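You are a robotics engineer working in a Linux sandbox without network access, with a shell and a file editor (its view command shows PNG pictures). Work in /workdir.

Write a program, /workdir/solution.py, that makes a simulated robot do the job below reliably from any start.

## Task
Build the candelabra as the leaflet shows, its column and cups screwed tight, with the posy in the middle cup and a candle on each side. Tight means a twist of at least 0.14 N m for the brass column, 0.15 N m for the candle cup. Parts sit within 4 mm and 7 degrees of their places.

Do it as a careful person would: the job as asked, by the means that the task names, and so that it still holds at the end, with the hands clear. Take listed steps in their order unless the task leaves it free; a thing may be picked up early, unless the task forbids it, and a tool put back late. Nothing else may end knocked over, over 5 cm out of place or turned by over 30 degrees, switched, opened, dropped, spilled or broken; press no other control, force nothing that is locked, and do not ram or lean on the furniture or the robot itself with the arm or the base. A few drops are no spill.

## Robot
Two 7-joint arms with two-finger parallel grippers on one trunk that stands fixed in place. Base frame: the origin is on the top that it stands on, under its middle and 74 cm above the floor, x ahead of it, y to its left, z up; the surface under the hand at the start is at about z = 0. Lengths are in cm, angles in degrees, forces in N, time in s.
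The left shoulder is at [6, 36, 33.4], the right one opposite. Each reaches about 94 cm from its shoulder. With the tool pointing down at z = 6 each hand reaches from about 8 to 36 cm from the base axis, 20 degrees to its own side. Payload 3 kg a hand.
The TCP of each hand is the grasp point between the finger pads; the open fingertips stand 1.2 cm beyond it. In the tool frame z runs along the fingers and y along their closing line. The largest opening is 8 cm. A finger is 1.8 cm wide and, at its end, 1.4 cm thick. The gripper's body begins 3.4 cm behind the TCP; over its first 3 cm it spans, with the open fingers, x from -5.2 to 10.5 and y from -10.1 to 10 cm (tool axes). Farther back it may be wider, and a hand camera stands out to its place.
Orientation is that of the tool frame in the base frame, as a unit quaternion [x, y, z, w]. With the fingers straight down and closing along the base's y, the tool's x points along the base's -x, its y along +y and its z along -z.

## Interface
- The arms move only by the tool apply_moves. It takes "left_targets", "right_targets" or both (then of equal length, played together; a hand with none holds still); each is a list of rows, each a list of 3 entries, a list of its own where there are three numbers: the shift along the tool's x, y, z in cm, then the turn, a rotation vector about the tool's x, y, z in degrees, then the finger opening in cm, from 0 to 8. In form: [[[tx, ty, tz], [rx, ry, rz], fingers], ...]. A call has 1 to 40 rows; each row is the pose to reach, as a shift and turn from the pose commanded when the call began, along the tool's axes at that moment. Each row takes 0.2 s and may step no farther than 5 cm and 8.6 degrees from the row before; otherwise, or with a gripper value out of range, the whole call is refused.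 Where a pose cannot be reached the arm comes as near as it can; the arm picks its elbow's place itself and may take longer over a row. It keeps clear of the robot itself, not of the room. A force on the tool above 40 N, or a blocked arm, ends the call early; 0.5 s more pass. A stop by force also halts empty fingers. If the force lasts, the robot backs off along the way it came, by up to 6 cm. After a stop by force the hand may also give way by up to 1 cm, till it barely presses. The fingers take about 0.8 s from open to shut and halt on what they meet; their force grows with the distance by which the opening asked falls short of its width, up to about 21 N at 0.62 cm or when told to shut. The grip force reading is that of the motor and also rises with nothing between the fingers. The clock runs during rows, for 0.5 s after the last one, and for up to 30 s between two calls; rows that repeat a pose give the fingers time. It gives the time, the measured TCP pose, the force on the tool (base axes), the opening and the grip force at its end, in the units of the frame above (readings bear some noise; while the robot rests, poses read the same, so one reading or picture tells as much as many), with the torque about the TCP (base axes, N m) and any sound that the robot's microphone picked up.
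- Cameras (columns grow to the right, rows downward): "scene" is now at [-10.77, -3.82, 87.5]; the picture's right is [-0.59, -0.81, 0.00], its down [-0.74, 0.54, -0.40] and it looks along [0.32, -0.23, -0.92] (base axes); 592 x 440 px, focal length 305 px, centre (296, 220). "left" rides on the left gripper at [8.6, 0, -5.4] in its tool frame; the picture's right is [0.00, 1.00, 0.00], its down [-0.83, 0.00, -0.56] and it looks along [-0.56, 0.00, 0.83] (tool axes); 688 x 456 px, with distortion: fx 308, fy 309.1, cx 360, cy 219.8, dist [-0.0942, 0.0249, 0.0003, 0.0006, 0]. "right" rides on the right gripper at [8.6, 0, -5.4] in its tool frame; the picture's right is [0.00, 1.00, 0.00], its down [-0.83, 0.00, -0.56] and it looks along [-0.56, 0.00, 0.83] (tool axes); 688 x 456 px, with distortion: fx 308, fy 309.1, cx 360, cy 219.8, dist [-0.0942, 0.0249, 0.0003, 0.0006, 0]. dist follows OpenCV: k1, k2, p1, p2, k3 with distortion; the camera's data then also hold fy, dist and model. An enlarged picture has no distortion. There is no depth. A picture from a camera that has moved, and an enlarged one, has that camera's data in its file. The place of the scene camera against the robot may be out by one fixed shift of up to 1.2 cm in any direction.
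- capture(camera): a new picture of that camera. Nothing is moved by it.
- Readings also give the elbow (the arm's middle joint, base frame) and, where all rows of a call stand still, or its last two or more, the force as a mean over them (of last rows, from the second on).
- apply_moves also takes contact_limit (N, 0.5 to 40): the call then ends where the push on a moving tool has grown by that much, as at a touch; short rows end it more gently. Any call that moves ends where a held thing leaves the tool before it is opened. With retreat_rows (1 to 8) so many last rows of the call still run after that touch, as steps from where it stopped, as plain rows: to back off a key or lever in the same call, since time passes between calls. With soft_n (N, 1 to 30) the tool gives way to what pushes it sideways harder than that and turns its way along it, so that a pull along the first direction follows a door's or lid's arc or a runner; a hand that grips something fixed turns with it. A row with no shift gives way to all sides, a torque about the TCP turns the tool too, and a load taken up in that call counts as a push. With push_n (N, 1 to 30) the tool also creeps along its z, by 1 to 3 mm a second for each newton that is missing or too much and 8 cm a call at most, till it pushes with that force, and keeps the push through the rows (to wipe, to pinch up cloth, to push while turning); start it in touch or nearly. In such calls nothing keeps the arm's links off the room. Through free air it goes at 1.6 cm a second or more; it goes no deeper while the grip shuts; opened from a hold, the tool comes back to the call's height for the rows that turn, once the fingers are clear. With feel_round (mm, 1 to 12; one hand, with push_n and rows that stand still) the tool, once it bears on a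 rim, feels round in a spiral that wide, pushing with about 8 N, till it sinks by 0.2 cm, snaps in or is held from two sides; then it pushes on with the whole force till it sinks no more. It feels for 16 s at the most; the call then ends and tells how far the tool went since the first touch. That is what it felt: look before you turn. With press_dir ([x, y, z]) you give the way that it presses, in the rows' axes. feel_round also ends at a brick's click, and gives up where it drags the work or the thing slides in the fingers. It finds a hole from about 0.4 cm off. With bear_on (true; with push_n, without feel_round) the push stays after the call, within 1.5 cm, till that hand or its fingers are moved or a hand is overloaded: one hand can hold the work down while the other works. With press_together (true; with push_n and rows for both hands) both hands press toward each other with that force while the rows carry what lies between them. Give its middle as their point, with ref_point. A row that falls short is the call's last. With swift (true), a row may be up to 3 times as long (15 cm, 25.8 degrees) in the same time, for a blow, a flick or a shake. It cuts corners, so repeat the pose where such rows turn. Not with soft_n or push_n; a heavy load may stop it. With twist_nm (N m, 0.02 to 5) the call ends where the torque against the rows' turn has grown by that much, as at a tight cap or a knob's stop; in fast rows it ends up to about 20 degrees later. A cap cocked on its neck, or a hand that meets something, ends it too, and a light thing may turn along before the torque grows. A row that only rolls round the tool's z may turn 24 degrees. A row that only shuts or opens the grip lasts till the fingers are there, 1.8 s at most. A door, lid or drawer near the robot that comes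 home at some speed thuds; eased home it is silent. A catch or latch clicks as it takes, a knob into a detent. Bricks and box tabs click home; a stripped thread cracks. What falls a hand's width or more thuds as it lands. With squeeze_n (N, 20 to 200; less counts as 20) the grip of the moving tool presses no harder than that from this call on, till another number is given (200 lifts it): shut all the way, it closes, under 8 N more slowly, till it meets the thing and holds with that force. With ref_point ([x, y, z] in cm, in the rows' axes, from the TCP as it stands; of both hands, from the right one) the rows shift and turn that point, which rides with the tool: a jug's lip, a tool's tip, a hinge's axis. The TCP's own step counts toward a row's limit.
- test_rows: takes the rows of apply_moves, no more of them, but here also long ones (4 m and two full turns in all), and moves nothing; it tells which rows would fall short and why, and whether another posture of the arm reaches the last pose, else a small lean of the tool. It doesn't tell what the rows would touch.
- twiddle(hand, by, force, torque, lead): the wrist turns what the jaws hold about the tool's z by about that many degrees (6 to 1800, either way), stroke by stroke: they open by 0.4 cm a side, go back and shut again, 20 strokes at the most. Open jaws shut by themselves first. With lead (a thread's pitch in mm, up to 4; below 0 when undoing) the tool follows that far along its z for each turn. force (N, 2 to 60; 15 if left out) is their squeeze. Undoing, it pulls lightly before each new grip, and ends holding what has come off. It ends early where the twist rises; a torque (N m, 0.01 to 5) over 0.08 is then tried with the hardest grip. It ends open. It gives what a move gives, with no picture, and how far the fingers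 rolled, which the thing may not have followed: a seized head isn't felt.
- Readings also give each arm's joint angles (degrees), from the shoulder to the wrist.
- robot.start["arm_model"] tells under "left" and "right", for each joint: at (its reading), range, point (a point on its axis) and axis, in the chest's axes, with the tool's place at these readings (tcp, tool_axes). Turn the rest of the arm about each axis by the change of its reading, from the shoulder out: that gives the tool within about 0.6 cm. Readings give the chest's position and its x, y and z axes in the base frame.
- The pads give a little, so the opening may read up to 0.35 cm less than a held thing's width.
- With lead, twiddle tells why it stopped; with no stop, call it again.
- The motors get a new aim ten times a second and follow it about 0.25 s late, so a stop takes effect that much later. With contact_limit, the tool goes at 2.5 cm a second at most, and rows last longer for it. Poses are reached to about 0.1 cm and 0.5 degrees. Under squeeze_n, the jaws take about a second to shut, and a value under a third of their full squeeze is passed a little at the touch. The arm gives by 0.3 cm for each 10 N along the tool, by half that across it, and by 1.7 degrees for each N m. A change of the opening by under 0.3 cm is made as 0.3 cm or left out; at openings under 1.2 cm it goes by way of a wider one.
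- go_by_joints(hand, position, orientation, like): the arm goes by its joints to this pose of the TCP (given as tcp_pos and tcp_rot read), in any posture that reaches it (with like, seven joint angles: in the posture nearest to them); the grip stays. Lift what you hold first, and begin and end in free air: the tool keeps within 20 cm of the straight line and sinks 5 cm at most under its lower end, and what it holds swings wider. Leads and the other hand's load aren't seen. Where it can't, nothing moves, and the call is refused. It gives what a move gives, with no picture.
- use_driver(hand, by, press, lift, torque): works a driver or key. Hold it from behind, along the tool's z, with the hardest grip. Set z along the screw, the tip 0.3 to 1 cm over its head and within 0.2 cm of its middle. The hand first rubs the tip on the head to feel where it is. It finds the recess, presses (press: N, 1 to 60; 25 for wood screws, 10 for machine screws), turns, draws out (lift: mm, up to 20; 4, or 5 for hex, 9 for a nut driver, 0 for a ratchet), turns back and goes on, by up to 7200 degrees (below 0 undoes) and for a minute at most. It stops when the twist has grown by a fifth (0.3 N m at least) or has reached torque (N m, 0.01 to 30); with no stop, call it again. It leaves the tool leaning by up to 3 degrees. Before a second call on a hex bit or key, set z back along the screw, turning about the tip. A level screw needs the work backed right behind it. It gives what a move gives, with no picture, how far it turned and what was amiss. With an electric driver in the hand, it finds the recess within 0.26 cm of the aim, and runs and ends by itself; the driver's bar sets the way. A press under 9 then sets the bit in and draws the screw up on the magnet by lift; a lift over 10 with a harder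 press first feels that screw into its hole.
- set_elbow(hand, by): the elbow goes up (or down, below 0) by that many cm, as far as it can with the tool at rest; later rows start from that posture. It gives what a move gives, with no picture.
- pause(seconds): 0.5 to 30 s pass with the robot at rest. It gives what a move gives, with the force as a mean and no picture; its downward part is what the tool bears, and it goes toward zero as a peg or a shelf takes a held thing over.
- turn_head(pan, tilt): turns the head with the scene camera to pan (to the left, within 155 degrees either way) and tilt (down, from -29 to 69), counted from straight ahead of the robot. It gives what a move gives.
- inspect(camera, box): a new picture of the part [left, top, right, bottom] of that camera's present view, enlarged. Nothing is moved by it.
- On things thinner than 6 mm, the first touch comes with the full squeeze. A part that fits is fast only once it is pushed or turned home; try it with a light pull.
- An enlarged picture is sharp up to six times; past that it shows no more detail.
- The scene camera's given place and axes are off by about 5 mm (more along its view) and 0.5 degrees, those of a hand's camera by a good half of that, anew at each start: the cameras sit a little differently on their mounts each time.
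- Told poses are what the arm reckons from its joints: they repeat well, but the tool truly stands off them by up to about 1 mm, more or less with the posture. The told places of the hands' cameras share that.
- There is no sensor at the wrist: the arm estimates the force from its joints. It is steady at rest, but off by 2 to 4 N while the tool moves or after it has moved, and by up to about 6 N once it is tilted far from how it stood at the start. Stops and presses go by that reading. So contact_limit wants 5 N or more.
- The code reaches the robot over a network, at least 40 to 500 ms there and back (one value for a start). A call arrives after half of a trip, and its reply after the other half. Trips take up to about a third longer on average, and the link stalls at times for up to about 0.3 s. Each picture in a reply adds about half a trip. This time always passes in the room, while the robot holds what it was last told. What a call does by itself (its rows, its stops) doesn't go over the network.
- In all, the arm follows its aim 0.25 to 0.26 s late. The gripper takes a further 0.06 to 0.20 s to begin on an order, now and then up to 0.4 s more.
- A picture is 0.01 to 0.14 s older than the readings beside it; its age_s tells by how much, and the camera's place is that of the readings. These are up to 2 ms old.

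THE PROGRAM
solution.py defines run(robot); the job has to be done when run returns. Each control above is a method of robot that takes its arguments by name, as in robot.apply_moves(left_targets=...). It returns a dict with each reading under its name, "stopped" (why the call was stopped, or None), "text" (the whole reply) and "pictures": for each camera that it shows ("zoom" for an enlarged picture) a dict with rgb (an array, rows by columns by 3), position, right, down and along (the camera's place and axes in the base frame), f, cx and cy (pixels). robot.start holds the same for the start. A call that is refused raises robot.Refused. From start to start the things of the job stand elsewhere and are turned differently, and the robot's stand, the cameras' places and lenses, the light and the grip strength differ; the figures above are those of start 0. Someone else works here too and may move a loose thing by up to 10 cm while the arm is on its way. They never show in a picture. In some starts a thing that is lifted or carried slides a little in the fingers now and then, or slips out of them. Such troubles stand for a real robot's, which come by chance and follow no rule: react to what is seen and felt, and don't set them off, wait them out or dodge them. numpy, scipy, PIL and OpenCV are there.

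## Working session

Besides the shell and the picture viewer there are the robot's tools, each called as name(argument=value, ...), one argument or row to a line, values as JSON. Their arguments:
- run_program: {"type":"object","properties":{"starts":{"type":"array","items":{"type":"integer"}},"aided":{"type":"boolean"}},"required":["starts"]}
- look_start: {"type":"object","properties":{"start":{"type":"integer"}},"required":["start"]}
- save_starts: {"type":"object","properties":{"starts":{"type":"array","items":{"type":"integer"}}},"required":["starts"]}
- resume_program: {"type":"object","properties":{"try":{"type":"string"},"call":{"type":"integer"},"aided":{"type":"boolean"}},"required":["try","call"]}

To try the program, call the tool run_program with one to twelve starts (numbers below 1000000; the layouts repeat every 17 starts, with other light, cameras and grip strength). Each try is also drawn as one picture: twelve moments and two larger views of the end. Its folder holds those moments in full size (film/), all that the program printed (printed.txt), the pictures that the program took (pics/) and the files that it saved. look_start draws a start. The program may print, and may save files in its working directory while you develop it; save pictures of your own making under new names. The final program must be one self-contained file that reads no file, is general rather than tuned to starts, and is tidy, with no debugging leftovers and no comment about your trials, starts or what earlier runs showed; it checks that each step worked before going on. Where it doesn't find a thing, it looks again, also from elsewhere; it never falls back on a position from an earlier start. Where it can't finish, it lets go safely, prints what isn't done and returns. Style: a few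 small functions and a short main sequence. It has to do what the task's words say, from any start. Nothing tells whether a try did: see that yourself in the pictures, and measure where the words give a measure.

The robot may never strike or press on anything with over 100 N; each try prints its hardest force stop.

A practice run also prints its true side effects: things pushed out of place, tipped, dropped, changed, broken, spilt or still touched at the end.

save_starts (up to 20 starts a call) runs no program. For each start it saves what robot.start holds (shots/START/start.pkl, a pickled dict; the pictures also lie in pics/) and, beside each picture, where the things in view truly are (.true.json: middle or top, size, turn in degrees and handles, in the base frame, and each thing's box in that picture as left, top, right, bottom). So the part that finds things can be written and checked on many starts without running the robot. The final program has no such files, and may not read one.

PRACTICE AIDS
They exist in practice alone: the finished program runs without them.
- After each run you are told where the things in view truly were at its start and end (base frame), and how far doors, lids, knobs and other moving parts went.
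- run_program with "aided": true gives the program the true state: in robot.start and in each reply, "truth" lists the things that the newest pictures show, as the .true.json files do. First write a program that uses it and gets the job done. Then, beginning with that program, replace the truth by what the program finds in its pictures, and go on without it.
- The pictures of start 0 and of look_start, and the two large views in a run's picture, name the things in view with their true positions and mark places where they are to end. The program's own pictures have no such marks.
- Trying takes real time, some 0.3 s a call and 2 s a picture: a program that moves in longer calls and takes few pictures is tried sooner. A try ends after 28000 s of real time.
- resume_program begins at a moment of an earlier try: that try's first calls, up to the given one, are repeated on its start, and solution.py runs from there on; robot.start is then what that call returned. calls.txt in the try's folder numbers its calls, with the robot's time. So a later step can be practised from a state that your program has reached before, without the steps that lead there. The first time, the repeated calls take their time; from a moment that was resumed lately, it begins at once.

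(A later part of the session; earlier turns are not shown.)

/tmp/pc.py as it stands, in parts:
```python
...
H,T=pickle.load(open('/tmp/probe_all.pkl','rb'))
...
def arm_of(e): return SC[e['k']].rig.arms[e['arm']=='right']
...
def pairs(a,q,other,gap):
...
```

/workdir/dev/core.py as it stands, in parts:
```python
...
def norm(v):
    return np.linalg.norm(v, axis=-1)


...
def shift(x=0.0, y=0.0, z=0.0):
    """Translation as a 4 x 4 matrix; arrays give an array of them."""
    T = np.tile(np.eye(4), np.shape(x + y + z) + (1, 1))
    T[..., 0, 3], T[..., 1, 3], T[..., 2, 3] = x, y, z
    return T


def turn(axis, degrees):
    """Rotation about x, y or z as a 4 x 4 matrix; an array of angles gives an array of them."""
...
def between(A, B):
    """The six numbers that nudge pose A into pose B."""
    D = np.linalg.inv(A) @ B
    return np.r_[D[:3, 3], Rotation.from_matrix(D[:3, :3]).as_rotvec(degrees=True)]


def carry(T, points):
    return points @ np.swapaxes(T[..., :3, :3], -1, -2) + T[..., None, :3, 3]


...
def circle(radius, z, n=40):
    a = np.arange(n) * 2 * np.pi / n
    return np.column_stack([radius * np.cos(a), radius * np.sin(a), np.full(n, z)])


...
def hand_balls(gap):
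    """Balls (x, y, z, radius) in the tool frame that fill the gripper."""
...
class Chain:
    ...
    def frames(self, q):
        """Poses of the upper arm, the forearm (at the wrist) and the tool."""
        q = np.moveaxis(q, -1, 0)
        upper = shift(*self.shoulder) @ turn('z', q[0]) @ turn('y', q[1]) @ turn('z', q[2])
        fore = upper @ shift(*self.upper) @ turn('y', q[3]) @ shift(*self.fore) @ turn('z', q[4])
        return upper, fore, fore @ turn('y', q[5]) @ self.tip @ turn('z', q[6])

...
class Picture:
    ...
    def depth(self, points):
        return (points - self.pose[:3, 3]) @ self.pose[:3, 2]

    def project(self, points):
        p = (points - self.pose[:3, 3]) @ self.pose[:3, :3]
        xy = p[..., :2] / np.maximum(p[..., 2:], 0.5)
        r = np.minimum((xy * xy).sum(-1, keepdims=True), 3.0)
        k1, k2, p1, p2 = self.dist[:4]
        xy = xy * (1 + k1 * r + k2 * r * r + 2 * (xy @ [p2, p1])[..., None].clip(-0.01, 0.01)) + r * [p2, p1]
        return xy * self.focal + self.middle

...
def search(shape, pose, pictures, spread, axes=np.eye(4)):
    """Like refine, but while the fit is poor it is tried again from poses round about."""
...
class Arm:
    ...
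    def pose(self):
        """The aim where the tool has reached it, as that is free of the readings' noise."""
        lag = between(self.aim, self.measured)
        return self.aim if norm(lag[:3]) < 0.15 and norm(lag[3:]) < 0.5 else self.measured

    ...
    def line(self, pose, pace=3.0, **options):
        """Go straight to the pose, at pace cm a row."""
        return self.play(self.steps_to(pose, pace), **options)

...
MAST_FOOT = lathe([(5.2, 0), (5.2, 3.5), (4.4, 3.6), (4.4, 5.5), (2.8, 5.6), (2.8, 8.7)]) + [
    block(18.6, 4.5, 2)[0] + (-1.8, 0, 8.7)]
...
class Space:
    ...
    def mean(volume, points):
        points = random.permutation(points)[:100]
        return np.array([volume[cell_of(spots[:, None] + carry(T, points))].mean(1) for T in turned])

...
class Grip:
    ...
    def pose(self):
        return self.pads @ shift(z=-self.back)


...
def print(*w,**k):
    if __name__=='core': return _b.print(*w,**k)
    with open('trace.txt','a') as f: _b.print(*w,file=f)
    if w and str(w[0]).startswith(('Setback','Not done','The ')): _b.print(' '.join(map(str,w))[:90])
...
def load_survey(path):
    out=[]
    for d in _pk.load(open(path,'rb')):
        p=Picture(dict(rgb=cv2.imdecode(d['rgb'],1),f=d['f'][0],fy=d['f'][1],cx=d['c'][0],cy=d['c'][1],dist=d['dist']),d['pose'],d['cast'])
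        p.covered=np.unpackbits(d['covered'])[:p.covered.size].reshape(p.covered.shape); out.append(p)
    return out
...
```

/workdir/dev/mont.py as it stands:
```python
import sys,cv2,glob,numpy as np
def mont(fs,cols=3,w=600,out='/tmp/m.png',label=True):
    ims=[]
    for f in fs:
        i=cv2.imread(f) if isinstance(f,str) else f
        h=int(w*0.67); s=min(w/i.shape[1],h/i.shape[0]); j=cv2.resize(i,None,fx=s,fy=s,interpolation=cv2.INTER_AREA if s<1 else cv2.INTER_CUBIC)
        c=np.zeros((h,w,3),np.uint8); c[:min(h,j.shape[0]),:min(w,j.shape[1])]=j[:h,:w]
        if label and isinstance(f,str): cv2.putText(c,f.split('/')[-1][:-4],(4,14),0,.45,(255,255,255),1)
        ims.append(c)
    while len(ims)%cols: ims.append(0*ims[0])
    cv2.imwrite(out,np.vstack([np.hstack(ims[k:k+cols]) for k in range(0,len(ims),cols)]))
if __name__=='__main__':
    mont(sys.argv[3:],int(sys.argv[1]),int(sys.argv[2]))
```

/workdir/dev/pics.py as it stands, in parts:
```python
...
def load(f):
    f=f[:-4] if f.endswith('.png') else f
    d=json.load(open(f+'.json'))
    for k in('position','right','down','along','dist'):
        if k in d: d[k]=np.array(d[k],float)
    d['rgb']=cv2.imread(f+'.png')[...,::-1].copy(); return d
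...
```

```bash
cd /workdir && cat > /tmp/pd.py <<'E'
import sys; sys.path.insert(0,'/tmp')
from pc import *
S=np.array([float(re.search(r'short by ([\d.]+)',e['text']).group(1)) for e in T if 'body' in e['why'] and e['row']>3]); print(np.percentile(S,[0,10,50,90,99]))
rows=[]
for e in H:
    a=arm_of(e); way=np.linspace(e['q'],e['goal'],12); p=pairs(a,way,e['other'],e['gap'])
    e['p']=p; e['miss']=norm(between(a.chain.frames(e['end'])[2],a.chain.frames(e['goal'])[2])[:3]); e['dq']=abs(e['end']-e['goal']).max()
R=[e for e in H if e['refused']]; N=[e for e in H if not e['refused']]
print('refused',len(R),'fallback miss>1.5',sum(e['miss']>1.5 for e in R),'dq pct',np.percentile([e['dq'] for e in R if e['miss']<1.5],[25,50,75,90,99]))
print('taken',len(N),'miss>1.5',sum(e['miss']>1.5 for e in N),'dq pct',np.percentile([e['dq'] for e in N if e['miss']<1.5],[25,50,75,90,99]))
for k in H[0]['p']:
    g=np.array([e['p'][k][-1] for e in H]); r=np.array([bool(e['refused']) for e in H])
    print('%-18s'%(k,),' '.join('%3d/%-4d'%(r[m].sum(),m.sum()) for lo,hi in zip([-9,0,1,2,3,4,6],[0,1,2,3,4,6,7.9]) for m in [(g>=lo)&(g<hi)]))
G=np.array([e['goal'] for e in H])
for j in range(7):
    edges=np.percentile(G[:,j],[0,3,10,25,50,75,90,97,100]); print(j+1,' '.join('%4d:%.2f'%(lo,r[m].mean()) for lo,hi in zip(edges,edges[1:]) for m in [(G[:,j]>=lo)&(G[:,j]<=hi)]))
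pickle.dump(H,open('/tmp/hops.pkl','wb'))
E
./py /tmp/pd.py
```

```text
[0.3 0.3 0.4 0.7 0.7]
refused 299 fallback miss>1.5 158 dq pct [  9.16  17.4   28.99  57.34 200.32]
taken 1709 miss>1.5 6 dq pct [ 0.74  1.43  2.75  4.49 10.39]
('fing', 'mast')     0/0      0/0      1/1      2/4      0/4     13/50    18/63  
('fing', 'mfoot')    2/17     0/8      5/22     4/23     3/33    15/99    16/112 
('fing', 'other')    0/0      0/0      0/0      0/0      0/0      0/0      0/0   
('fing', 'base')     2/2      2/2      4/5     15/18    16/21    34/91    39/148 
('fing', 'neck')     0/0      0/0      0/0      1/1      1/2      3/6     20/29  
('fing', 'shball')   0/0      0/0      0/0      0/0      0/0      0/0      0/0   
('fing', 'upper')    0/0      0/0      0/0      0/0      0/0      0/0      0/0   
('palm', 'mast')     0/0      5/8      9/19     8/24     6/33     8/76    15/88  
('palm', 'mfoot')    0/10     1/8      3/11     2/20     5/24    12/92    17/93  
('palm', 'other')    0/0      0/0      0/0      0/0      0/0      0/0      0/0   
('palm', 'base')     0/0      2/2     15/20    20/29    22/34    43/117   42/152 
('palm', 'neck')     0/0      0/1      4/6      9/11    10/14    24/62    32/95  
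('palm', 'shball')   0/0      0/0      0/0      1/3      1/2     10/22    18/41  
('palm', 'upper')    0/0      0/0      0/0      0/0      0/0      0/0      0/0   
('fit', 'mast')      1/1      1/1      3/11     1/10     4/19    14/59    16/88  
('fit', 'mfoot')     0/1      0/3      2/6      4/16     4/21     4/59    19/89  
('fit', 'other')     0/0      0/0      0/0      0/0      0/0      0/0      0/0   
('fit', 'base')      0/0      2/2      9/9      9/16     9/14    29/68    48/116 
('fit', 'neck')      0/0      0/0      3/3      3/3      4/9     18/36    26/68  
('fit', 'shball')    0/0      0/0      0/0      0/0      1/3      3/5     12/39  
('fit', 'upper')     0/0      0/0      0/0      0/0      0/0      0/0      0/0   
('wrist', 'mast')    1/1      1/2      3/6      9/16     6/9      8/43    14/70  
('wrist', 'mfoot')   0/0      0/0      0/0      0/0      0/0      2/10     4/21  
('wrist', 'other')   0/0      0/0      0/0      0/0      0/0      0/0      0/0   
('wrist', 'base')    0/0      0/0      0/0      0/0      0/1      5/5     12/22  
('wrist', 'neck')    0/0      0/0      0/0      0/0      2/2     15/22    39/59  
('wrist', 'shball')   0/0      1/1      3/6      7/10     9/14    35/58    26/84  
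('wrist', 'upper')   0/0      0/0      0/0      0/0      0/0      0/0      0/0   
('fore', 'mast')     1/2      2/4      2/6      2/7     10/19    15/40    17/74  
('fore', 'mfoot')    0/0      0/0      0/0      0/0      0/0      0/0      0/2   
('fore', 'other')    0/0      0/0      0/0      0/0      0/0      0/0      0/0   
('fore', 'base')     0/0      0/0      0/0      0/0      0/0      1/1      2/8   
('fore', 'neck')     0/0      0/0      0/0      0/0      1/2      3/11    35/64  
('fore', 'shball')   1/1      0/0      3/15    11/30    14/38    43/111   22/149 
('up', 'mast')       0/0      1/1      3/3      0/2      4/11     7/19     6/36  
('up', 'mfoot')      0/0      0/0      0/0      0/0      0/0      0/0      0/0   
('up', 'other')      0/0      0/0      0/0      0/0      0/0      0/0      0/0   
1 -161:0.16 -144:0.15 -127:0.13  -98:0.13    7:0.17   96:0.15  125:0.15  143:0.18
2  -95:0.20  -52:0.14  -32:0.12  -16:0.15    6:0.20   29:0.10   48:0.14   63:0.13
3 -159:0.21 -128:0.18 -106:0.15  -79:0.12   28:0.16   90:0.18  111:0.14  135:0.10
4  123:0.07  140:0.02  147:0.06  155:0.05  161:0.22  165:0.27  169:0.24  171:0.33
5 -162:0.49 -149:0.25 -118:0.17  -62:0.11    0:0.05   59:0.19  113:0.21  147:0.21
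6  -31:0.25  -29:0.20  -24:0.22   -2:0.14   32:0.10   64:0.14   82:0.11   97:0.15
7 -205:0.20 -173:0.11 -123:0.15  -61:0.13   -5:0.15   52:0.16  114:0.20  173:0.16
```

```bash
cd /workdir && cat > /tmp/pe.py <<'E'
import sys; sys.path.insert(0,'/tmp')
from pc import *
im=np.full((760,1500,3),255,np.uint8)
def px(p,o): return (int(o+370+p[0]*15),int(380-p[1]*15))
B=[];OK=[]
for e in T:
    a=arm_of(e); hb=hand_balls(e['gap']); o=np.r_[a.chain.shoulder[:2],0]
    def near(q):
        h=carry(a.chain.frames(q)[2],hb[:,:3])-o; d=norm(h[:,:2])-hb[:,3]+np.maximum(h[:,2]-16,0); i=d.argmin()
        p=h[i].copy(); p[:2]*=1-hb[i,3]/norm(p[:2]); return p*[1,a.side,1],i
    if 'body' in e['why'] and e['row']>3:
        q=e['Q'][e['row']-1]; p=pairs(a,q[None],e['other'],e['gap']); k=min(p,key=lambda k:p[k][0])
        if k[1] in('base','neck'): B.append((*near(q),q))
    elif e['why']=='ok': OK.append(near(e['Q'][-1]))
for p,i in OK:
    if norm(p[:2])<22:
        cv2.circle(im,px(p,0),2,(0,170,0),-1); cv2.circle(im,px((norm(p[:2])*1.8-20,p[2]*1.5-20),750),2,(0,170,0),-1)
for p,i,q in B:
    c=(0,0,255) if q[3]<166 else (255,0,0)
    cv2.circle(im,px(p,0),3,c,-1); cv2.circle(im,px((norm(p[:2])*1.8-20,p[2]*1.5-20),750),3,c,-1)
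for r in(5,10,15,20): cv2.circle(im,px((0,0),0),r*15,(0,0,0),1); cv2.line(im,px((r*1.8-20,-20),750),px((r*1.8-20,25),750),(0,0,0),1)
for z in(0,10,20,30): cv2.line(im,px((-20,z*1.5-20),750),px((20,z*1.5-20),750),(0,0,0),1)
cv2.imwrite('/tmp/m.png',im)
E
./py /tmp/pe.py
```

```text
(no output)
```

View /tmp/m.png

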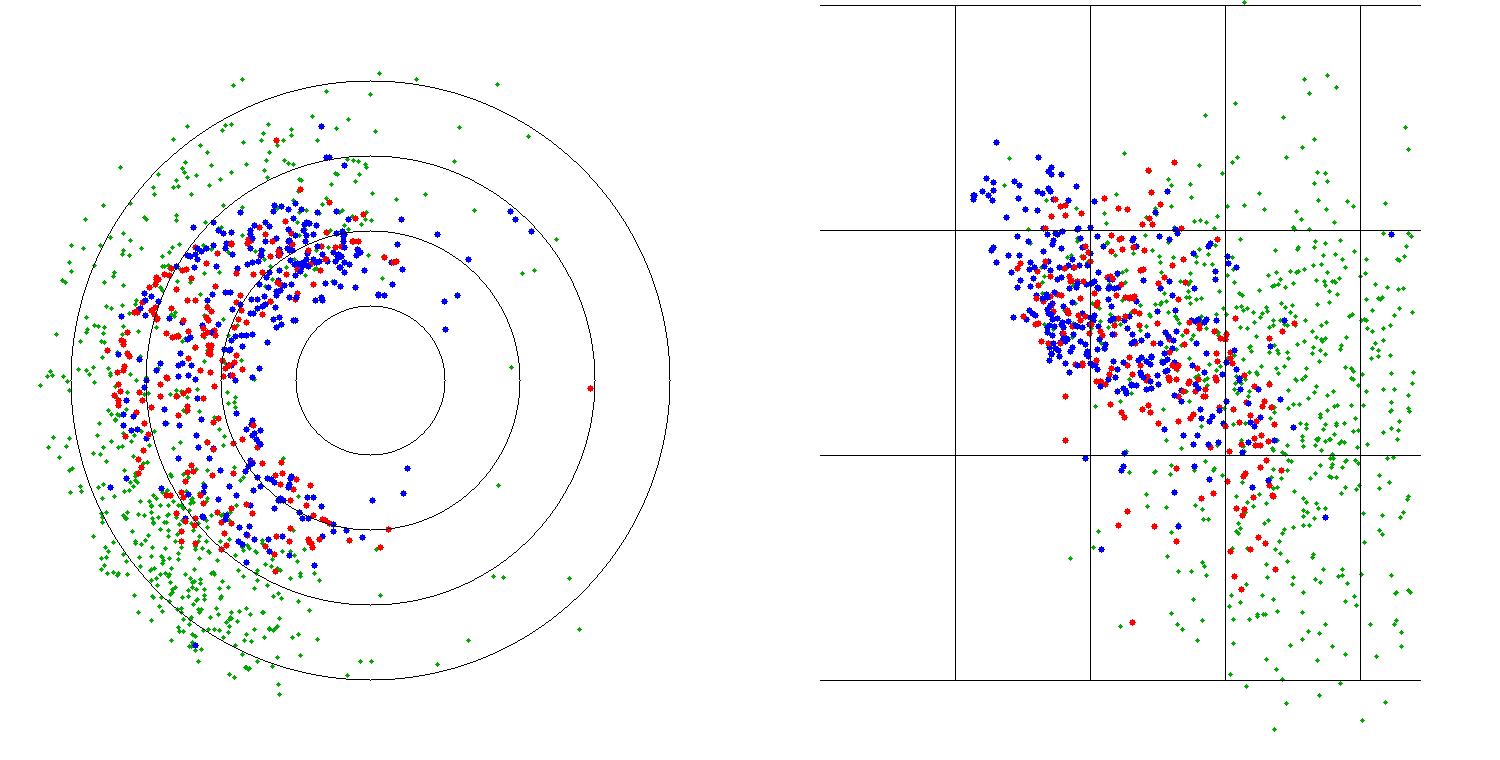

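```bash
cd /workdir && cat > /tmp/pf.py <<'E'
import sys; sys.path.insert(0,'/tmp')
from pc import *
H=pickle.load(open('/tmp/hops.pkl','rb'))
def allframes(a,q):
    c=a.chain; U,F,Tl=c.frames(q); S=np.tile(shift(*c.shoulder),(len(q),1,1)); L1=S@turn('z',q[:,0]); L2=L1@turn('y',q[:,1])
    return np.stack([np.tile(np.eye(4),(len(q),1,1)),np.tile(shift(*c.shoulder[:2]),(len(q),1,1)),L1,L2,U,F,F@turn('y',q[:,5]),Tl],1).astype(np.float32)
X=[];Y=[];A=[];QQ=[];K=[]
def add(e,q,y,kind):
    a=arm_of(e); X.append(allframes(a,q)); Y.extend([y]*len(q)); A.extend([a.side]*len(q)); QQ.append(q); K.extend([kind]*len(q))
for e in T:
    if e['row']>2:
        if 'body' in e['why']:
            add(e,e['Q'][[e['row']]],1,0); add(e,e['Q'][[max(e['row']-3,0)]],0,1)
        elif e['why']=='ok': add(e,e['Q'][[14,27]],0,1)
for e in H:
    if not e['refused'] and not e['text']: add(e,e['end'][None],0,2)
np.savez('/tmp/fitdata.npz',X=np.vstack(X),Y=Y,A=A,Q=np.vstack(QQ),K=K); print(np.bincount(K))
E
./py /tmp/pf.py; cat > /tmp/pg.py <<'E'
from core import *
import sys,pickle
d=np.load('/tmp/fitdata.npz'); X,Y,A,Q,K=[d[k] for k in 'XYAQK']
W,B0,L1,L2,U,F,L6,TL=range(8)
hb=hand_balls(4)
mov=[(TL,*b,0) for b in hb[[0,5,6,11]]]+[(TL,*b,0) for b in hb[20:41]]+[(TL,*b,1) for b in hb[41:]]
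mov+=[(L6,-8.8,0,-4,4.5,1),(L6,-4,0,0,4.5,1),(L6,0,-2,0,4.8,1)]+[(F,*p,r,1) for p,r in zip([(0,0,-32),(0,0,-24),(0,5,-16),(0,8,-8),(0,7.5,0),(0,0,0),(0,-5,-16),(0,-7.5,0)],[5.8,5.2,4.2,4.2,5,5.2,1,1])]
mov+=[(U,0,0,14,6.5,1),(U,0,0,24,6.5,1),(U,8.25,5,31.6,6,1),(U,8.25,-5,31.6,6,1)]
st=[(W,-.4,0,z,3.2,2) for z in range(10,80,3)]+[(W,0,0,2,6,1),(W,0,0,5,5,1),(W,-6,0,88,11,1)]
st+=[(B0,*b,1) for b in [(0,0,4,9.8),(0,0,11,8),(-10,-3,3,7.5),(-10,3,3,7.5),(-6,0,8,8),(0,0,18,7)]]
st+=[(L1,0,0,-8,7,1),(L1,0,6,0,7,1),(L1,0,-6,0,7,1),(L1,0,3,-5,6,1),(L1,0,-3,-5,6,1),(L2,0,0,12,6.5,1),(L2,0,4,5,6,1),(L2,0,-4,5,6,1)]
mov=np.array(mov,np.float32); st=np.array(st,np.float32)
allow=~((st[None,:,0]!=W)&((mov[:,None,0]==U)|((mov[:,None,0]==F)&(mov[:,None,3]<-20))))
def gaps(X,A,mov,st,mirror):
    def pl(b):
        p=np.broadcast_to(b[:,1:4],(len(X),len(b),3)).copy()
        s=np.where((b[:,0]!=W)&(b[:,0]!=TL)&mirror,A[:,None],1); p[...,1]*=s
        Fr=X[:,b[:,0].astype(int)]
        return np.einsum('nkij,nkj->nki',Fr[...,:3,:3],p)+Fr[...,:3,3],Fr[...,:3,:3],s
    (m,Rm,sm),(s,Rs,ss)=pl(mov),pl(st)
    D=np.sqrt(np.maximum((m*m).sum(-1)[:,:,None]+(s*s).sum(-1)[:,None]-2*m@s.transpose(0,2,1),1e-3))
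    return np.where(allow,D-mov[:,4,None]-st[:,4],50),D,m,s,Rm,Rs,sm,ss
def fit(mirror,it=900):
    P=[mov.copy(),st.copy()]; M=[0,0];V=[0,0]; rnd=np.random.default_rng(0)
    for t in range(1,it+1):
        i=rnd.integers(len(X),size=400); g,D,m,s,Rm,Rs,sm,ss=gaps(X[i],A[i],*P,mirror)
        tau=max(.8*(1-t/it*1.3),.15); gm=g.min((1,2)); w=np.exp(-(g-gm[:,None,None])/tau); w/=w.sum((1,2),keepdims=True)
        z=np.where(Y[i]==1,gm+.1,np.where(K[i]==2,.2,.4)-gm)/.35; sg=1/(1+np.exp(-z.clip(-20,20)))
        dl=np.where(Y[i]==1,1.5,-1)*sg/(1+np.maximum(z,0)/6)
        w=w*dl[:,None,None]; u=w/D
        dm=u.sum(2)[...,None]*m-u@s; ds=u.sum(1)[...,None]*s-u.transpose(0,2,1)@m
        for k,(dp,R,sn,dr,P0) in enumerate([(dm,Rm,sm,-w.sum((0,2)),mov),(ds,Rs,ss,-w.sum((0,1)),st)]):
            dp=np.einsum('nkij,nki->nkj',R,dp); dp[...,1]*=sn; G=np.c_[dp.sum(0),dr]/400
            f=P0[:,5]; G[f==2]=G[f==2].sum(0)*[1,1,0,1]; G[f==0,:3]=0
            G+=(P[k][:,1:5]-P0[:,1:5])*np.where(f==0,2e-3,1.5e-4)[:,None]
            M[k]=.9*M[k]+.1*G; V[k]=.99*V[k]+.01*G*G
            P[k][:,1:5]-=.08*(1.05-t/it)*M[k]/(1-.9**t)/(np.sqrt(V[k]/(1-.99**t))+3e-4)
    return P
def score(P,mirror):
    g=np.concatenate([gaps(X[i:i+1000],A[i:i+1000],*P,mirror)[0].min((1,2)) for i in range(0,len(X),1000)])
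    for k in range(3): print(' kind',k,np.percentile(g[K==k],[1,5,25,50,75,90,95,99]).round(1))
    return g
if __name__=='__main__':
  for mirror in(False,True):
    print('mirror',mirror); P=fit(mirror); score(P,mirror); pickle.dump(P,open('/tmp/P%d.pkl'%mirror,'wb'))
E
time ./py /tmp/pg.py
```

```text
[1208 3054 1703]
mirror False
 kind 0 [-2.7 -1.7 -0.8 -0.3  0.2  1.   1.7  3.9]
 kind 1 [-1.6 -0.6  0.5  1.6  3.8  5.9  7.2 10. ]
 kind 2 [ 0.   0.7  3.   5.1  7.6 10.4 12.6 16. ]
mirror True
 kind 0 [-2.8 -1.7 -0.8 -0.3  0.1  0.8  1.3  2.3]
 kind 1 [-1.6 -0.5  0.5  1.6  4.   6.1  7.5 10.1]
 kind 2 [ 0.1  1.   3.2  5.4  8.4 11.8 14.4 17.8]
real	0m29.737s
user	0m29.341s
sys	0m0.579s
```

```bash
cd /workdir && cat > /tmp/ph.py <<'E'
import sys; sys.path.insert(0,'/tmp')
from pg import *
import collections
P=fit(True,2500); g=score(P,True); pickle.dump(P,open('/tmp/P1.pkl','wb'))
G=np.concatenate([gaps(X[i:i+1000],A[i:i+1000],*P,True)[0].reshape(len(X[i:i+1000]),-1).argmin(1) for i in range(0,len(X),1000)])
mi,si=np.divmod(G,len(st)); nm='W B0 L1 L2 U F L6 TL'.split()
for name,B,B_0,idx in(('mov',P[0],mov,mi),('st',P[1],st,si)):
    for j,(b,b0) in enumerate(zip(B,B_0)):
        n=((idx==j)&(K==0)).sum()
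        if n>2 : print(name,nm[int(b[0])],b[1:5].round(1),'from',b0[1:5].round(1),n,'sd %.1f'%g[(idx==j)&(K==0)].std())
E
./py /tmp/ph.py
```

```text
 kind 0 [-2.6 -1.7 -0.8 -0.3  0.2  0.7  1.2  2.2]
 kind 1 [-1.5 -0.5  0.5  1.6  3.9  6.1  7.4 10.1]
 kind 2 [ 0.2  1.   3.1  5.3  8.3 11.6 14.1 17.4]
mov TL [-0.3 -2.7  0.4  1. ] from [-0.3 -2.7  0.4  0.7] 77 sd 0.7
mov TL [ 0.  -3.8 -2.9  1.2] from [ 0.  -3.8 -2.9  1.2] 3 sd 0.2
mov TL [-0.3  2.7  0.4  1.1] from [-0.3  2.7  0.4  0.7] 93 sd 0.6
mov TL [ 0.  -8.2 -5.7  2.3] from [ 0.  -8.2 -5.7  2.3] 107 sd 0.8
mov TL [ 0.  -6.2 -5.7  2.4] from [ 0.  -6.2 -5.7  2.3] 7 sd 0.6
mov TL [ 0.   6.2 -5.7  2.3] from [ 0.   6.2 -5.7  2.3] 3 sd 0.4
mov TL [ 0.   8.2 -5.7  2.5] from [ 0.   8.2 -5.7  2.3] 116 sd 0.7
mov TL [ 0.  -7.6 -8.3  3. ] from [ 0.  -7.6 -8.3  2.7] 76 sd 0.8
mov TL [ 0.   7.6 -8.3  3. ] from [ 0.   7.6 -8.3  2.7] 73 sd 0.9
mov TL [ 8.9 -0.7 -6.6  1.8] from [ 8.9 -0.7 -6.6  2.2] 50 sd 0.9
mov TL [ 8.9  0.7 -6.6  1.8] from [ 8.9  0.7 -6.6  2.2] 70 sd 0.9
mov TL [-4.1 -1.  -5.4  1.3] from [-4.1 -1.  -5.4  1.6] 15 sd 0.6
mov TL [-4.1  1.  -5.4  1.4] from [-4.1  1.  -5.4  1.6] 15 sd 0.3
mov TL [  0.6  -2.1 -14.4   5.5] from [  0.    0.  -14.5   5. ] 60 sd 0.9
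mov TL [  0.2  -0.  -19.2   5.8] from [  0.    0.  -19.5   5. ] 84 sd 0.7
mov TL [  0.   -0.1 -23.5   5.7] from [  0.    0.  -24.5   5. ] 53 sd 0.9
mov L6 [-8.5  1.  -3.   5.5] from [-8.8  0.  -4.   4.5] 88 sd 1.0
mov L6 [ 0.2 -2.8  0.1  5.5] from [ 0.  -2.   0.   4.8] 23 sd 1.0
mov F [  1.   -2.1 -31.1   4.3] from [  0.    0.  -32.    5.8] 3 sd 0.5
mov F [  1.    0.  -24.2   4.6] from [  0.    0.  -24.    5.2] 10 sd 1.5
mov F [ -1.9   4.  -14.3   0.8] from [  0.    5.  -16.    4.2] 3 sd 0.1
mov F [-0.6  5.2 -8.   1.1] from [ 0.   8.  -8.   4.2] 4 sd 1.3
mov F [-0.8  5.1  0.   2. ] from [0.  7.5 0.  5. ] 6 sd 1.2
mov F [-0.3 -0.4 -0.3  4.6] from [0.  0.  0.  5.2] 3 sd 0.3
mov F [  0.   -7.1 -13.3   5.4] from [  0.  -5. -16.   1.] 151 sd 1.2
mov U [ 8.4  5.  31.2  5.5] from [ 8.2  5.  31.6  6. ] 6 sd 0.7
mov U [ 8.5 -5.2 31.6  6.5] from [ 8.2 -5.  31.6  6. ] 4 sd 0.4
st W [-2.8  0.  10.   1.8] from [-0.4  0.  10.   3.2] 16 sd 0.7
st W [-2.8  0.  13.   1.8] from [-0.4  0.  13.   3.2] 37 sd 1.0
st W [-2.8  0.  16.   1.8] from [-0.4  0.  16.   3.2] 54 sd 0.6
st W [-2.8  0.  19.   1.8] from [-0.4  0.  19.   3.2] 57 sd 0.6
st W [-2.8  0.  22.   1.8] from [-0.4  0.  22.   3.2] 48 sd 0.7
st W [-2.8  0.  25.   1.8] from [-0.4  0.  25.   3.2] 39 sd 1.0
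st W [-2.8  0.  28.   1.8] from [-0.4  0.  28.   3.2] 21 sd 1.3
st W [-2.8  0.  31.   1.8] from [-0.4  0.  31.   3.2] 12 sd 0.4
st W [-2.8  0.  34.   1.8] from [-0.4  0.  34.   3.2] 23 sd 1.5
st W [-2.8  0.  37.   1.8] from [-0.4  0.  37.   3.2] 21 sd 1.2
st W [-2.8  0.  40.   1.8] from [-0.4  0.  40.   3.2] 33 sd 1.4
st W [-2.8  0.  43.   1.8] from [-0.4  0.  43.   3.2] 42 sd 1.5
st W [-2.8  0.  46.   1.8] from [-0.4  0.  46.   3.2] 21 sd 1.3
st W [-2.8  0.  52.   1.8] from [-0.4  0.  52.   3.2] 5 sd 1.3
st W [-0.  -0.4  2.2  5.7] from [0. 0. 2. 6.] 10 sd 0.4
st W [-0.   0.1  4.9  4.5] from [0. 0. 5. 5.] 16 sd 0.5
st B0 [ 0.1 -0.5 11.5  9.8] from [ 0.  0. 11.  8.] 66 sd 0.5
st B0 [-8.6 -2.9  7.   7.3] from [-10.   -3.    3.    7.5] 74 sd 0.7
st B0 [-10.4   1.3   6.9   6.9] from [-10.    3.    3.    7.5] 130 sd 0.7
st B0 [-6.5  2.7  7.2  7.6] from [-6.  0.  8.  8.] 53 sd 0.8
st B0 [-0.6 -0.9 18.1  7.4] from [ 0.  0. 18.  7.] 22 sd 0.7
st L1 [-1.1  0.7 -8.1  6.9] from [ 0.  0. -8.  7.] 10 sd 0.4
st L1 [ 0.   7.8 -1.5  6. ] from [0. 6. 0. 7.] 237 sd 0.9
st L1 [-0.4 -7.2  0.1  6.4] from [ 0. -6.  0.  7.] 20 sd 1.0
st L1 [-0.7  5.5 -5.7  6.5] from [ 0.  3. -5.  6.] 86 sd 0.9
st L2 [0.  3.8 4.9 5.4] from [0. 4. 5. 6.] 51 sd 0.6
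```

```bash
cd /workdir && cat > /tmp/pi.py <<'E'
import sys; sys.path.insert(0,'/tmp')
from pc import *
im=np.full((760,1500,3),255,np.uint8)
def px(p,o): return (int(o+370+p[0]*35),int(380-p[1]*35))
for e in T:
    a=arm_of(e); hb=hand_balls(e['gap'])
    def near(q):
        h=carry(a.chain.frames(q)[2],hb[:,:3]); d=norm(h[:,:2])-hb[:,3]; i=d.argmin()
        p=h[i].copy(); p[:2]*=1-hb[i,3]/norm(p[:2]); return p,i,d[i]
    if 'body' in e['why'] and e['row']>3: p,i,d=near(e['Q'][e['row']-1]); c=(0,0,255) if i<41 else (255,0,0); r=3
    elif e['why']=='ok': p,i,d=near(e['Q'][-1]); c=(0,170,0); r=2
    else: continue
    if d<9:
        if p[2]>11: cv2.circle(im,px(p,0),r,c,-1)
        cv2.circle(im,(int(800+d*70),int(740-p[2]*16)),r,c,-1)
for r in(2,4,6,8): cv2.circle(im,px((0,0),0),r*35,(0,0,0),1); cv2.line(im,(800+r*70,0),(800+r*70,760),(0,0,0),1)
for z in(0,10,20,30,40): cv2.line(im,(800,740-z*16),(1500,740-z*16),(0,0,0),1)
cv2.imwrite('/tmp/m.png',im)
E
./py /tmp/pi.py; ls runs/036_start2 runs/036_start2/film
```

```text
runs/036_start2:
calls.txt
film
film.png
pics
printed.txt
probe.pkl
solution.py
trace.txt

runs/036_start2/film:
00_0s.png
01_26s.png
02_50s.png
03_74s.png
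04_100s.png
05_128s.png
06_150s.png
07_187s.png
08_234s.png
09_291s.png
10_363s.png
11_432s.png
```

View /tmp/m.png

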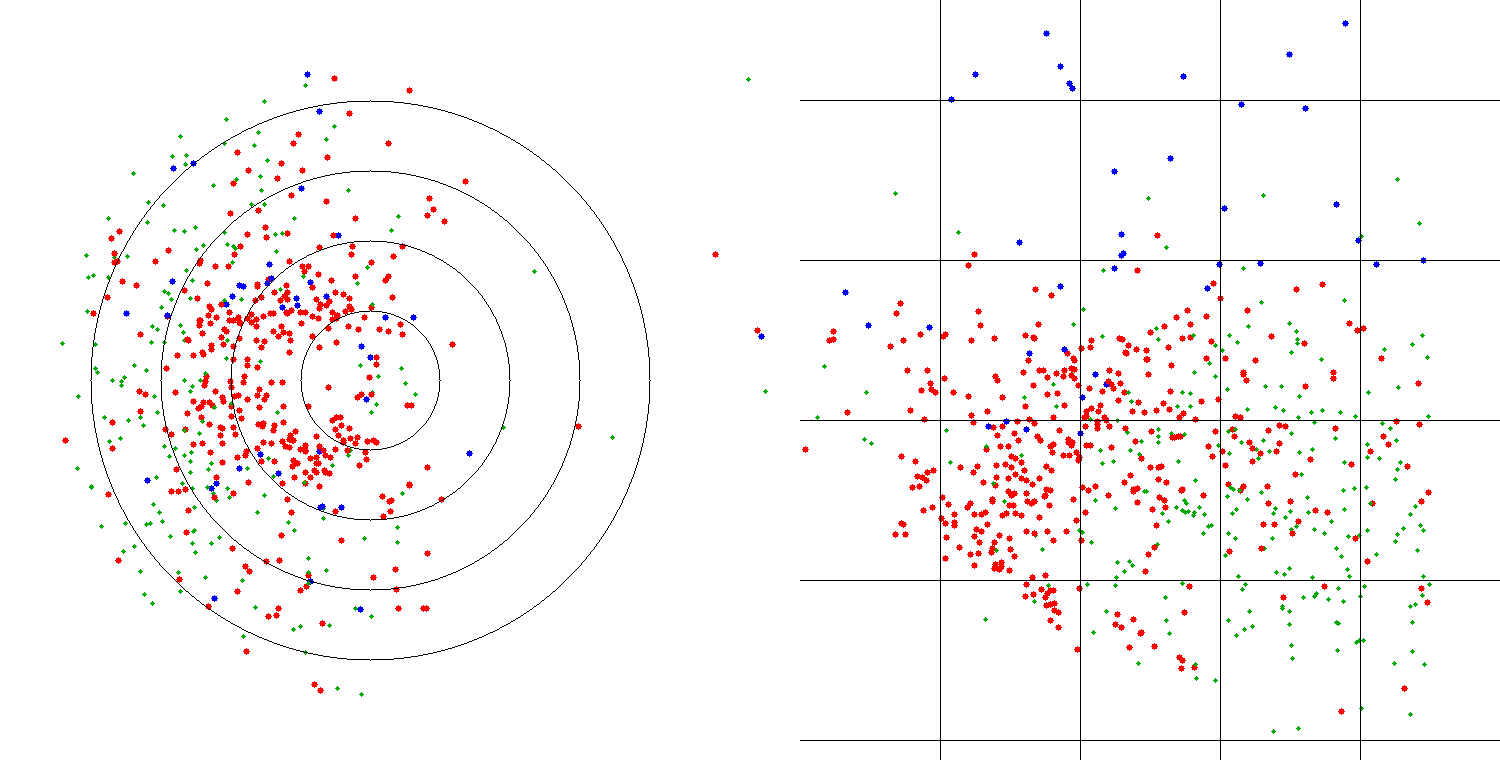

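```bash
cd /workdir && python3 dev/mont.py 2 750 runs/036_start2/film/01_26s.png runs/036_start2/film/06_150s.png runs/036_start2/film/08_234s.png runs/036_start2/film/11_432s.png
```

```text
(no output)
```

View /tmp/m.png

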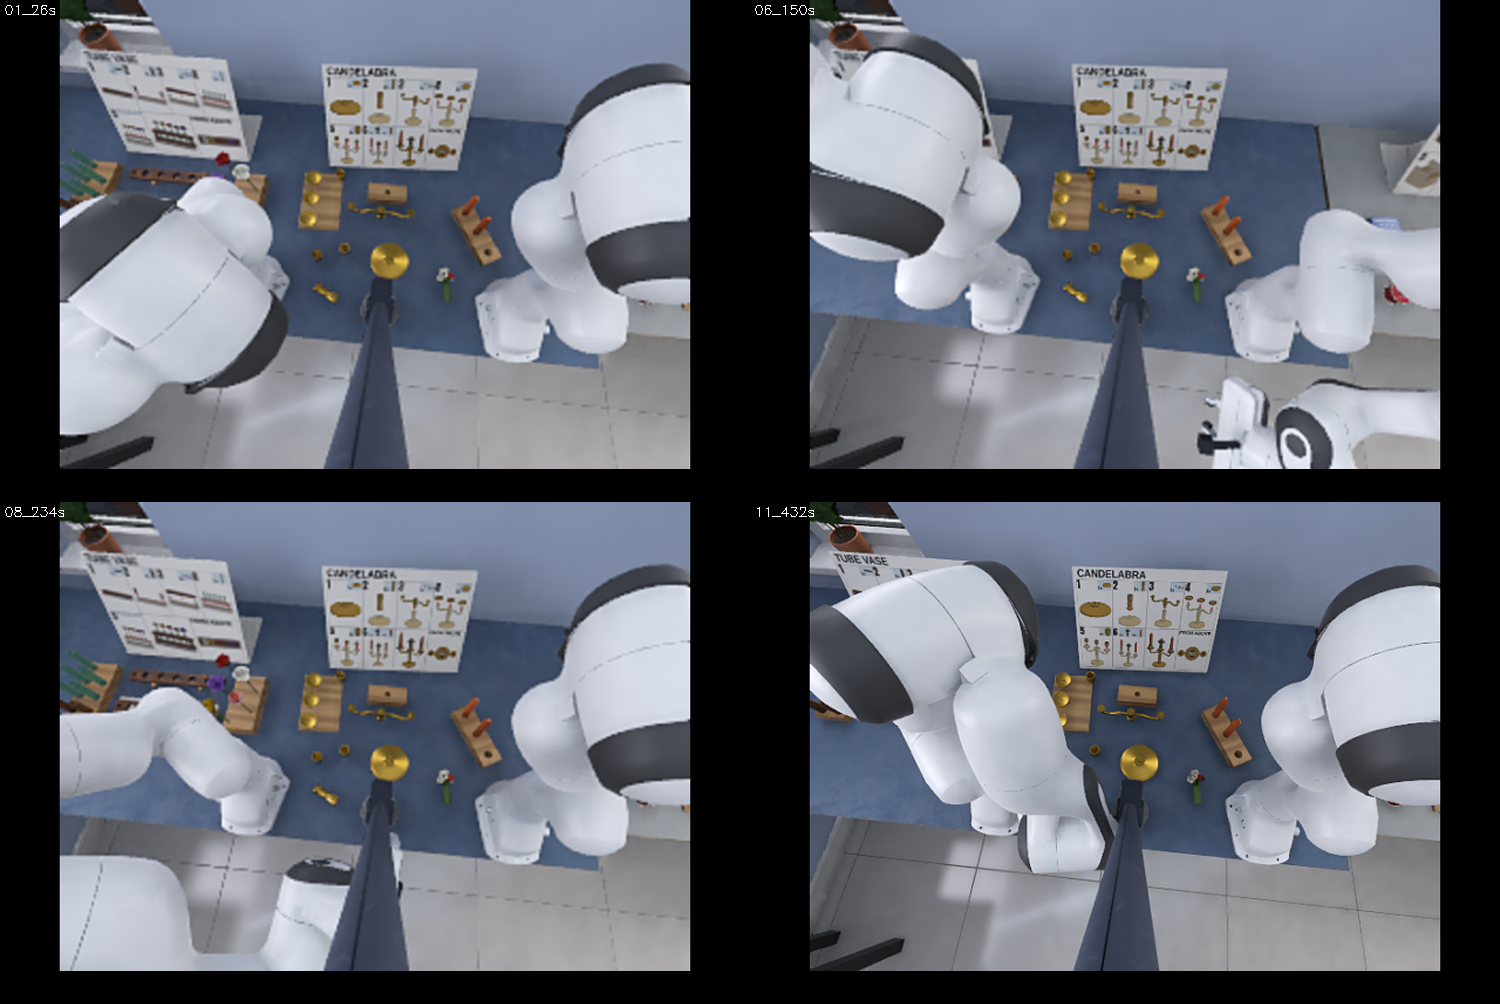

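```bash
cd /workdir && python3 - <<'E'
s=open('/tmp/pg.py').read()
s=s.replace("st=[(W,-.4,0,z,3.2,2) for z in range(10,80,3)]","st=[(W,-.12*(z-8),0,z,2.8,2) for z in np.arange(9,80,2.5)]")
s=s.replace("G[f==2]=G[f==2].sum(0)*[1,1,0,1];","zz=(P0[f==2,3:4]-22)/12; G[f==2]=(G[f==2].sum(0)*[1,0,0,1]+zz*(G[f==2]*zz).sum(0)*[1,0,0,0]);")
s=s.replace("M[k]=.9*M[k]+.1*G; V[k]=.99*V[k]+.01*G*G","M[k]=.9*M[k]+.1*G; V[k]=.99*V[k]+.01*G*G\n            if k: V[k][f==2]=V[k][f==2][:12].mean(0)")
s=s.replace("[5.8,5.2,4.2,4.2,5,5.2,1,1]","[5.8,5.2,3,3,3,5.2,3,3,3]").replace("(0,-5,-16),(0,-7.5,0)]","(0,-5,-16),(0,-8,-8),(0,-7.5,0)]")
s=s.replace("def fit(mirror,it=900):","def fit(mirror,it=900,sel=None):\n    sel=np.arange(len(X)) if sel is None else sel").replace("i=rnd.integers(len(X),size=400)","i=rnd.choice(sel,400)")
open('/tmp/pg.py','w').write(s)
E
cat > /tmp/ph.py <<'E'
import sys; sys.path.insert(0,'/tmp')
from pg import *
nm='W B0 L1 L2 U F L6 TL'.split()
for side in(1,-1):
    P=fit(False,1500,np.flatnonzero(A==side)); print('side',side,(A==side).sum())
    for b in np.vstack([P[0][P[0][:,0]==F][2:],P[0][P[0][:,0]==L6],P[1][[0,4,8,12]],P[1][P[1][:,0]==L1]]): print(nm[int(b[0])],b[1:5].round(1),end='; ')
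    print()
E
./py /tmp/ph.py
```

```text
side 1 2985
F [  0.7   3.9 -16.9   1.4]; F [-0.2  5.4 -8.   0.1]; F [-0.5  5.5  0.5 -0. ]; F [ 0.1 -0.7  0.4  4.9]; F [ -0.8  -6.2 -15.8   4.1]; F [ 0.5 -8.4 -9.7  2.8]; F [ 1.  -8.4 -0.2  4. ]; L6 [-7.9 -0.5 -3.2  5.5]; L6 [-4.   0.1 -0.   4.6]; L6 [-0.  -2.1  0.4  5. ]; W [-0.6  0.   9.   1.8]; W [-2.4  0.  19.   1.8]; W [-4.3  0.  29.   1.8]; W [-6.2  0.  39.   1.8]; L1 [ -1.    2.2 -10.5   6.7]; L1 [-0.6  8.2 -1.5  6.1]; L1 [-0.2 -5.6  0.1  6.8]; L1 [ 0.3  4.6 -5.3  6.1]; L1 [ 0.5 -2.7 -4.3  6.1]; 
side -1 2980
F [ -0.    6.1 -16.    3.8]; F [  0.2   8.  -10.7   2.7]; F [-2.   8.2  0.4  3.8]; F [ 0.4  1.7 -0.   5.2]; F [ -0.1  -3.4 -17.5   0.7]; F [-0.4 -5.9 -7.2 -0.9]; F [-1.1 -5.4  0.5  0.7]; L6 [-8.7 -0.3 -4.3  4.4]; L6 [-4.1 -0.6  0.2  5. ]; L6 [ 0.8 -1.1 -0.4  4.3]; W [-0.3  0.   9.   1.9]; W [-2.2  0.  19.   1.9]; W [-4.2  0.  29.   1.9]; W [-6.2  0.  39.   1.9]; L1 [-0.6 -0.4 -7.9  6.3]; L1 [-0.8  7.7  1.4  6.9]; L1 [-0.2 -8.2 -1.5  6.5]; L1 [-0.3  2.9 -4.8  5.7]; L1 [-0.1 -4.  -5.7  7.6]; 
```

```bash
cd /workdir && cat > /tmp/pj.py <<'E'
from mock import *
out=[]
f=sorted(glob.glob('/workdir/runs/035_start12/survey_*'))[0]
for p in load_survey(f):
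    if p.depth(np.array([[0,0,10.]]))[0]<5: continue
    u=p.project(np.array([[0,0,8.]]))[0]
    if (u>30).all() and (u<p.size-30).all():
        im=(255*(p.rgb[...,::-1]/255)**.6).astype(np.uint8).copy(); s=3
        im=cv2.resize(im,None,fx=s,fy=s,interpolation=cv2.INTER_CUBIC)
        for pts,c in((np.vstack(MAST_FOOT[-1:]),(0,0,255)),(np.array([(-.4-.19*(z-9),0,z) for z in range(9,40)]),(0,255,0)),(np.vstack(MAST_FOOT[:-1])[::3],(255,255,0))):
            for v in p.project(pts): cv2.circle(im,tuple(int(x*s+1) for x in v),1,c,-1)
        im=cv2.copyMakeBorder(im,400,400,400,400,0); x,y=(u*s+400).astype(int); out.append(im[y-330:y+330,x-370:x+370]); print(p.pose[:3,3])
cv2.imwrite('/tmp/m.png',np.vstack([np.hstack(out[i:i+2]) for i in range(0,min(len(out)//2*2,4),2)]))
E
./py /tmp/pj.py
```

```text
[55.96 18.1  49.42]
[13.84 14.9  49.44]
[ 55.64 -18.1   49.54]
[ 14.18 -14.9   49.44]
```

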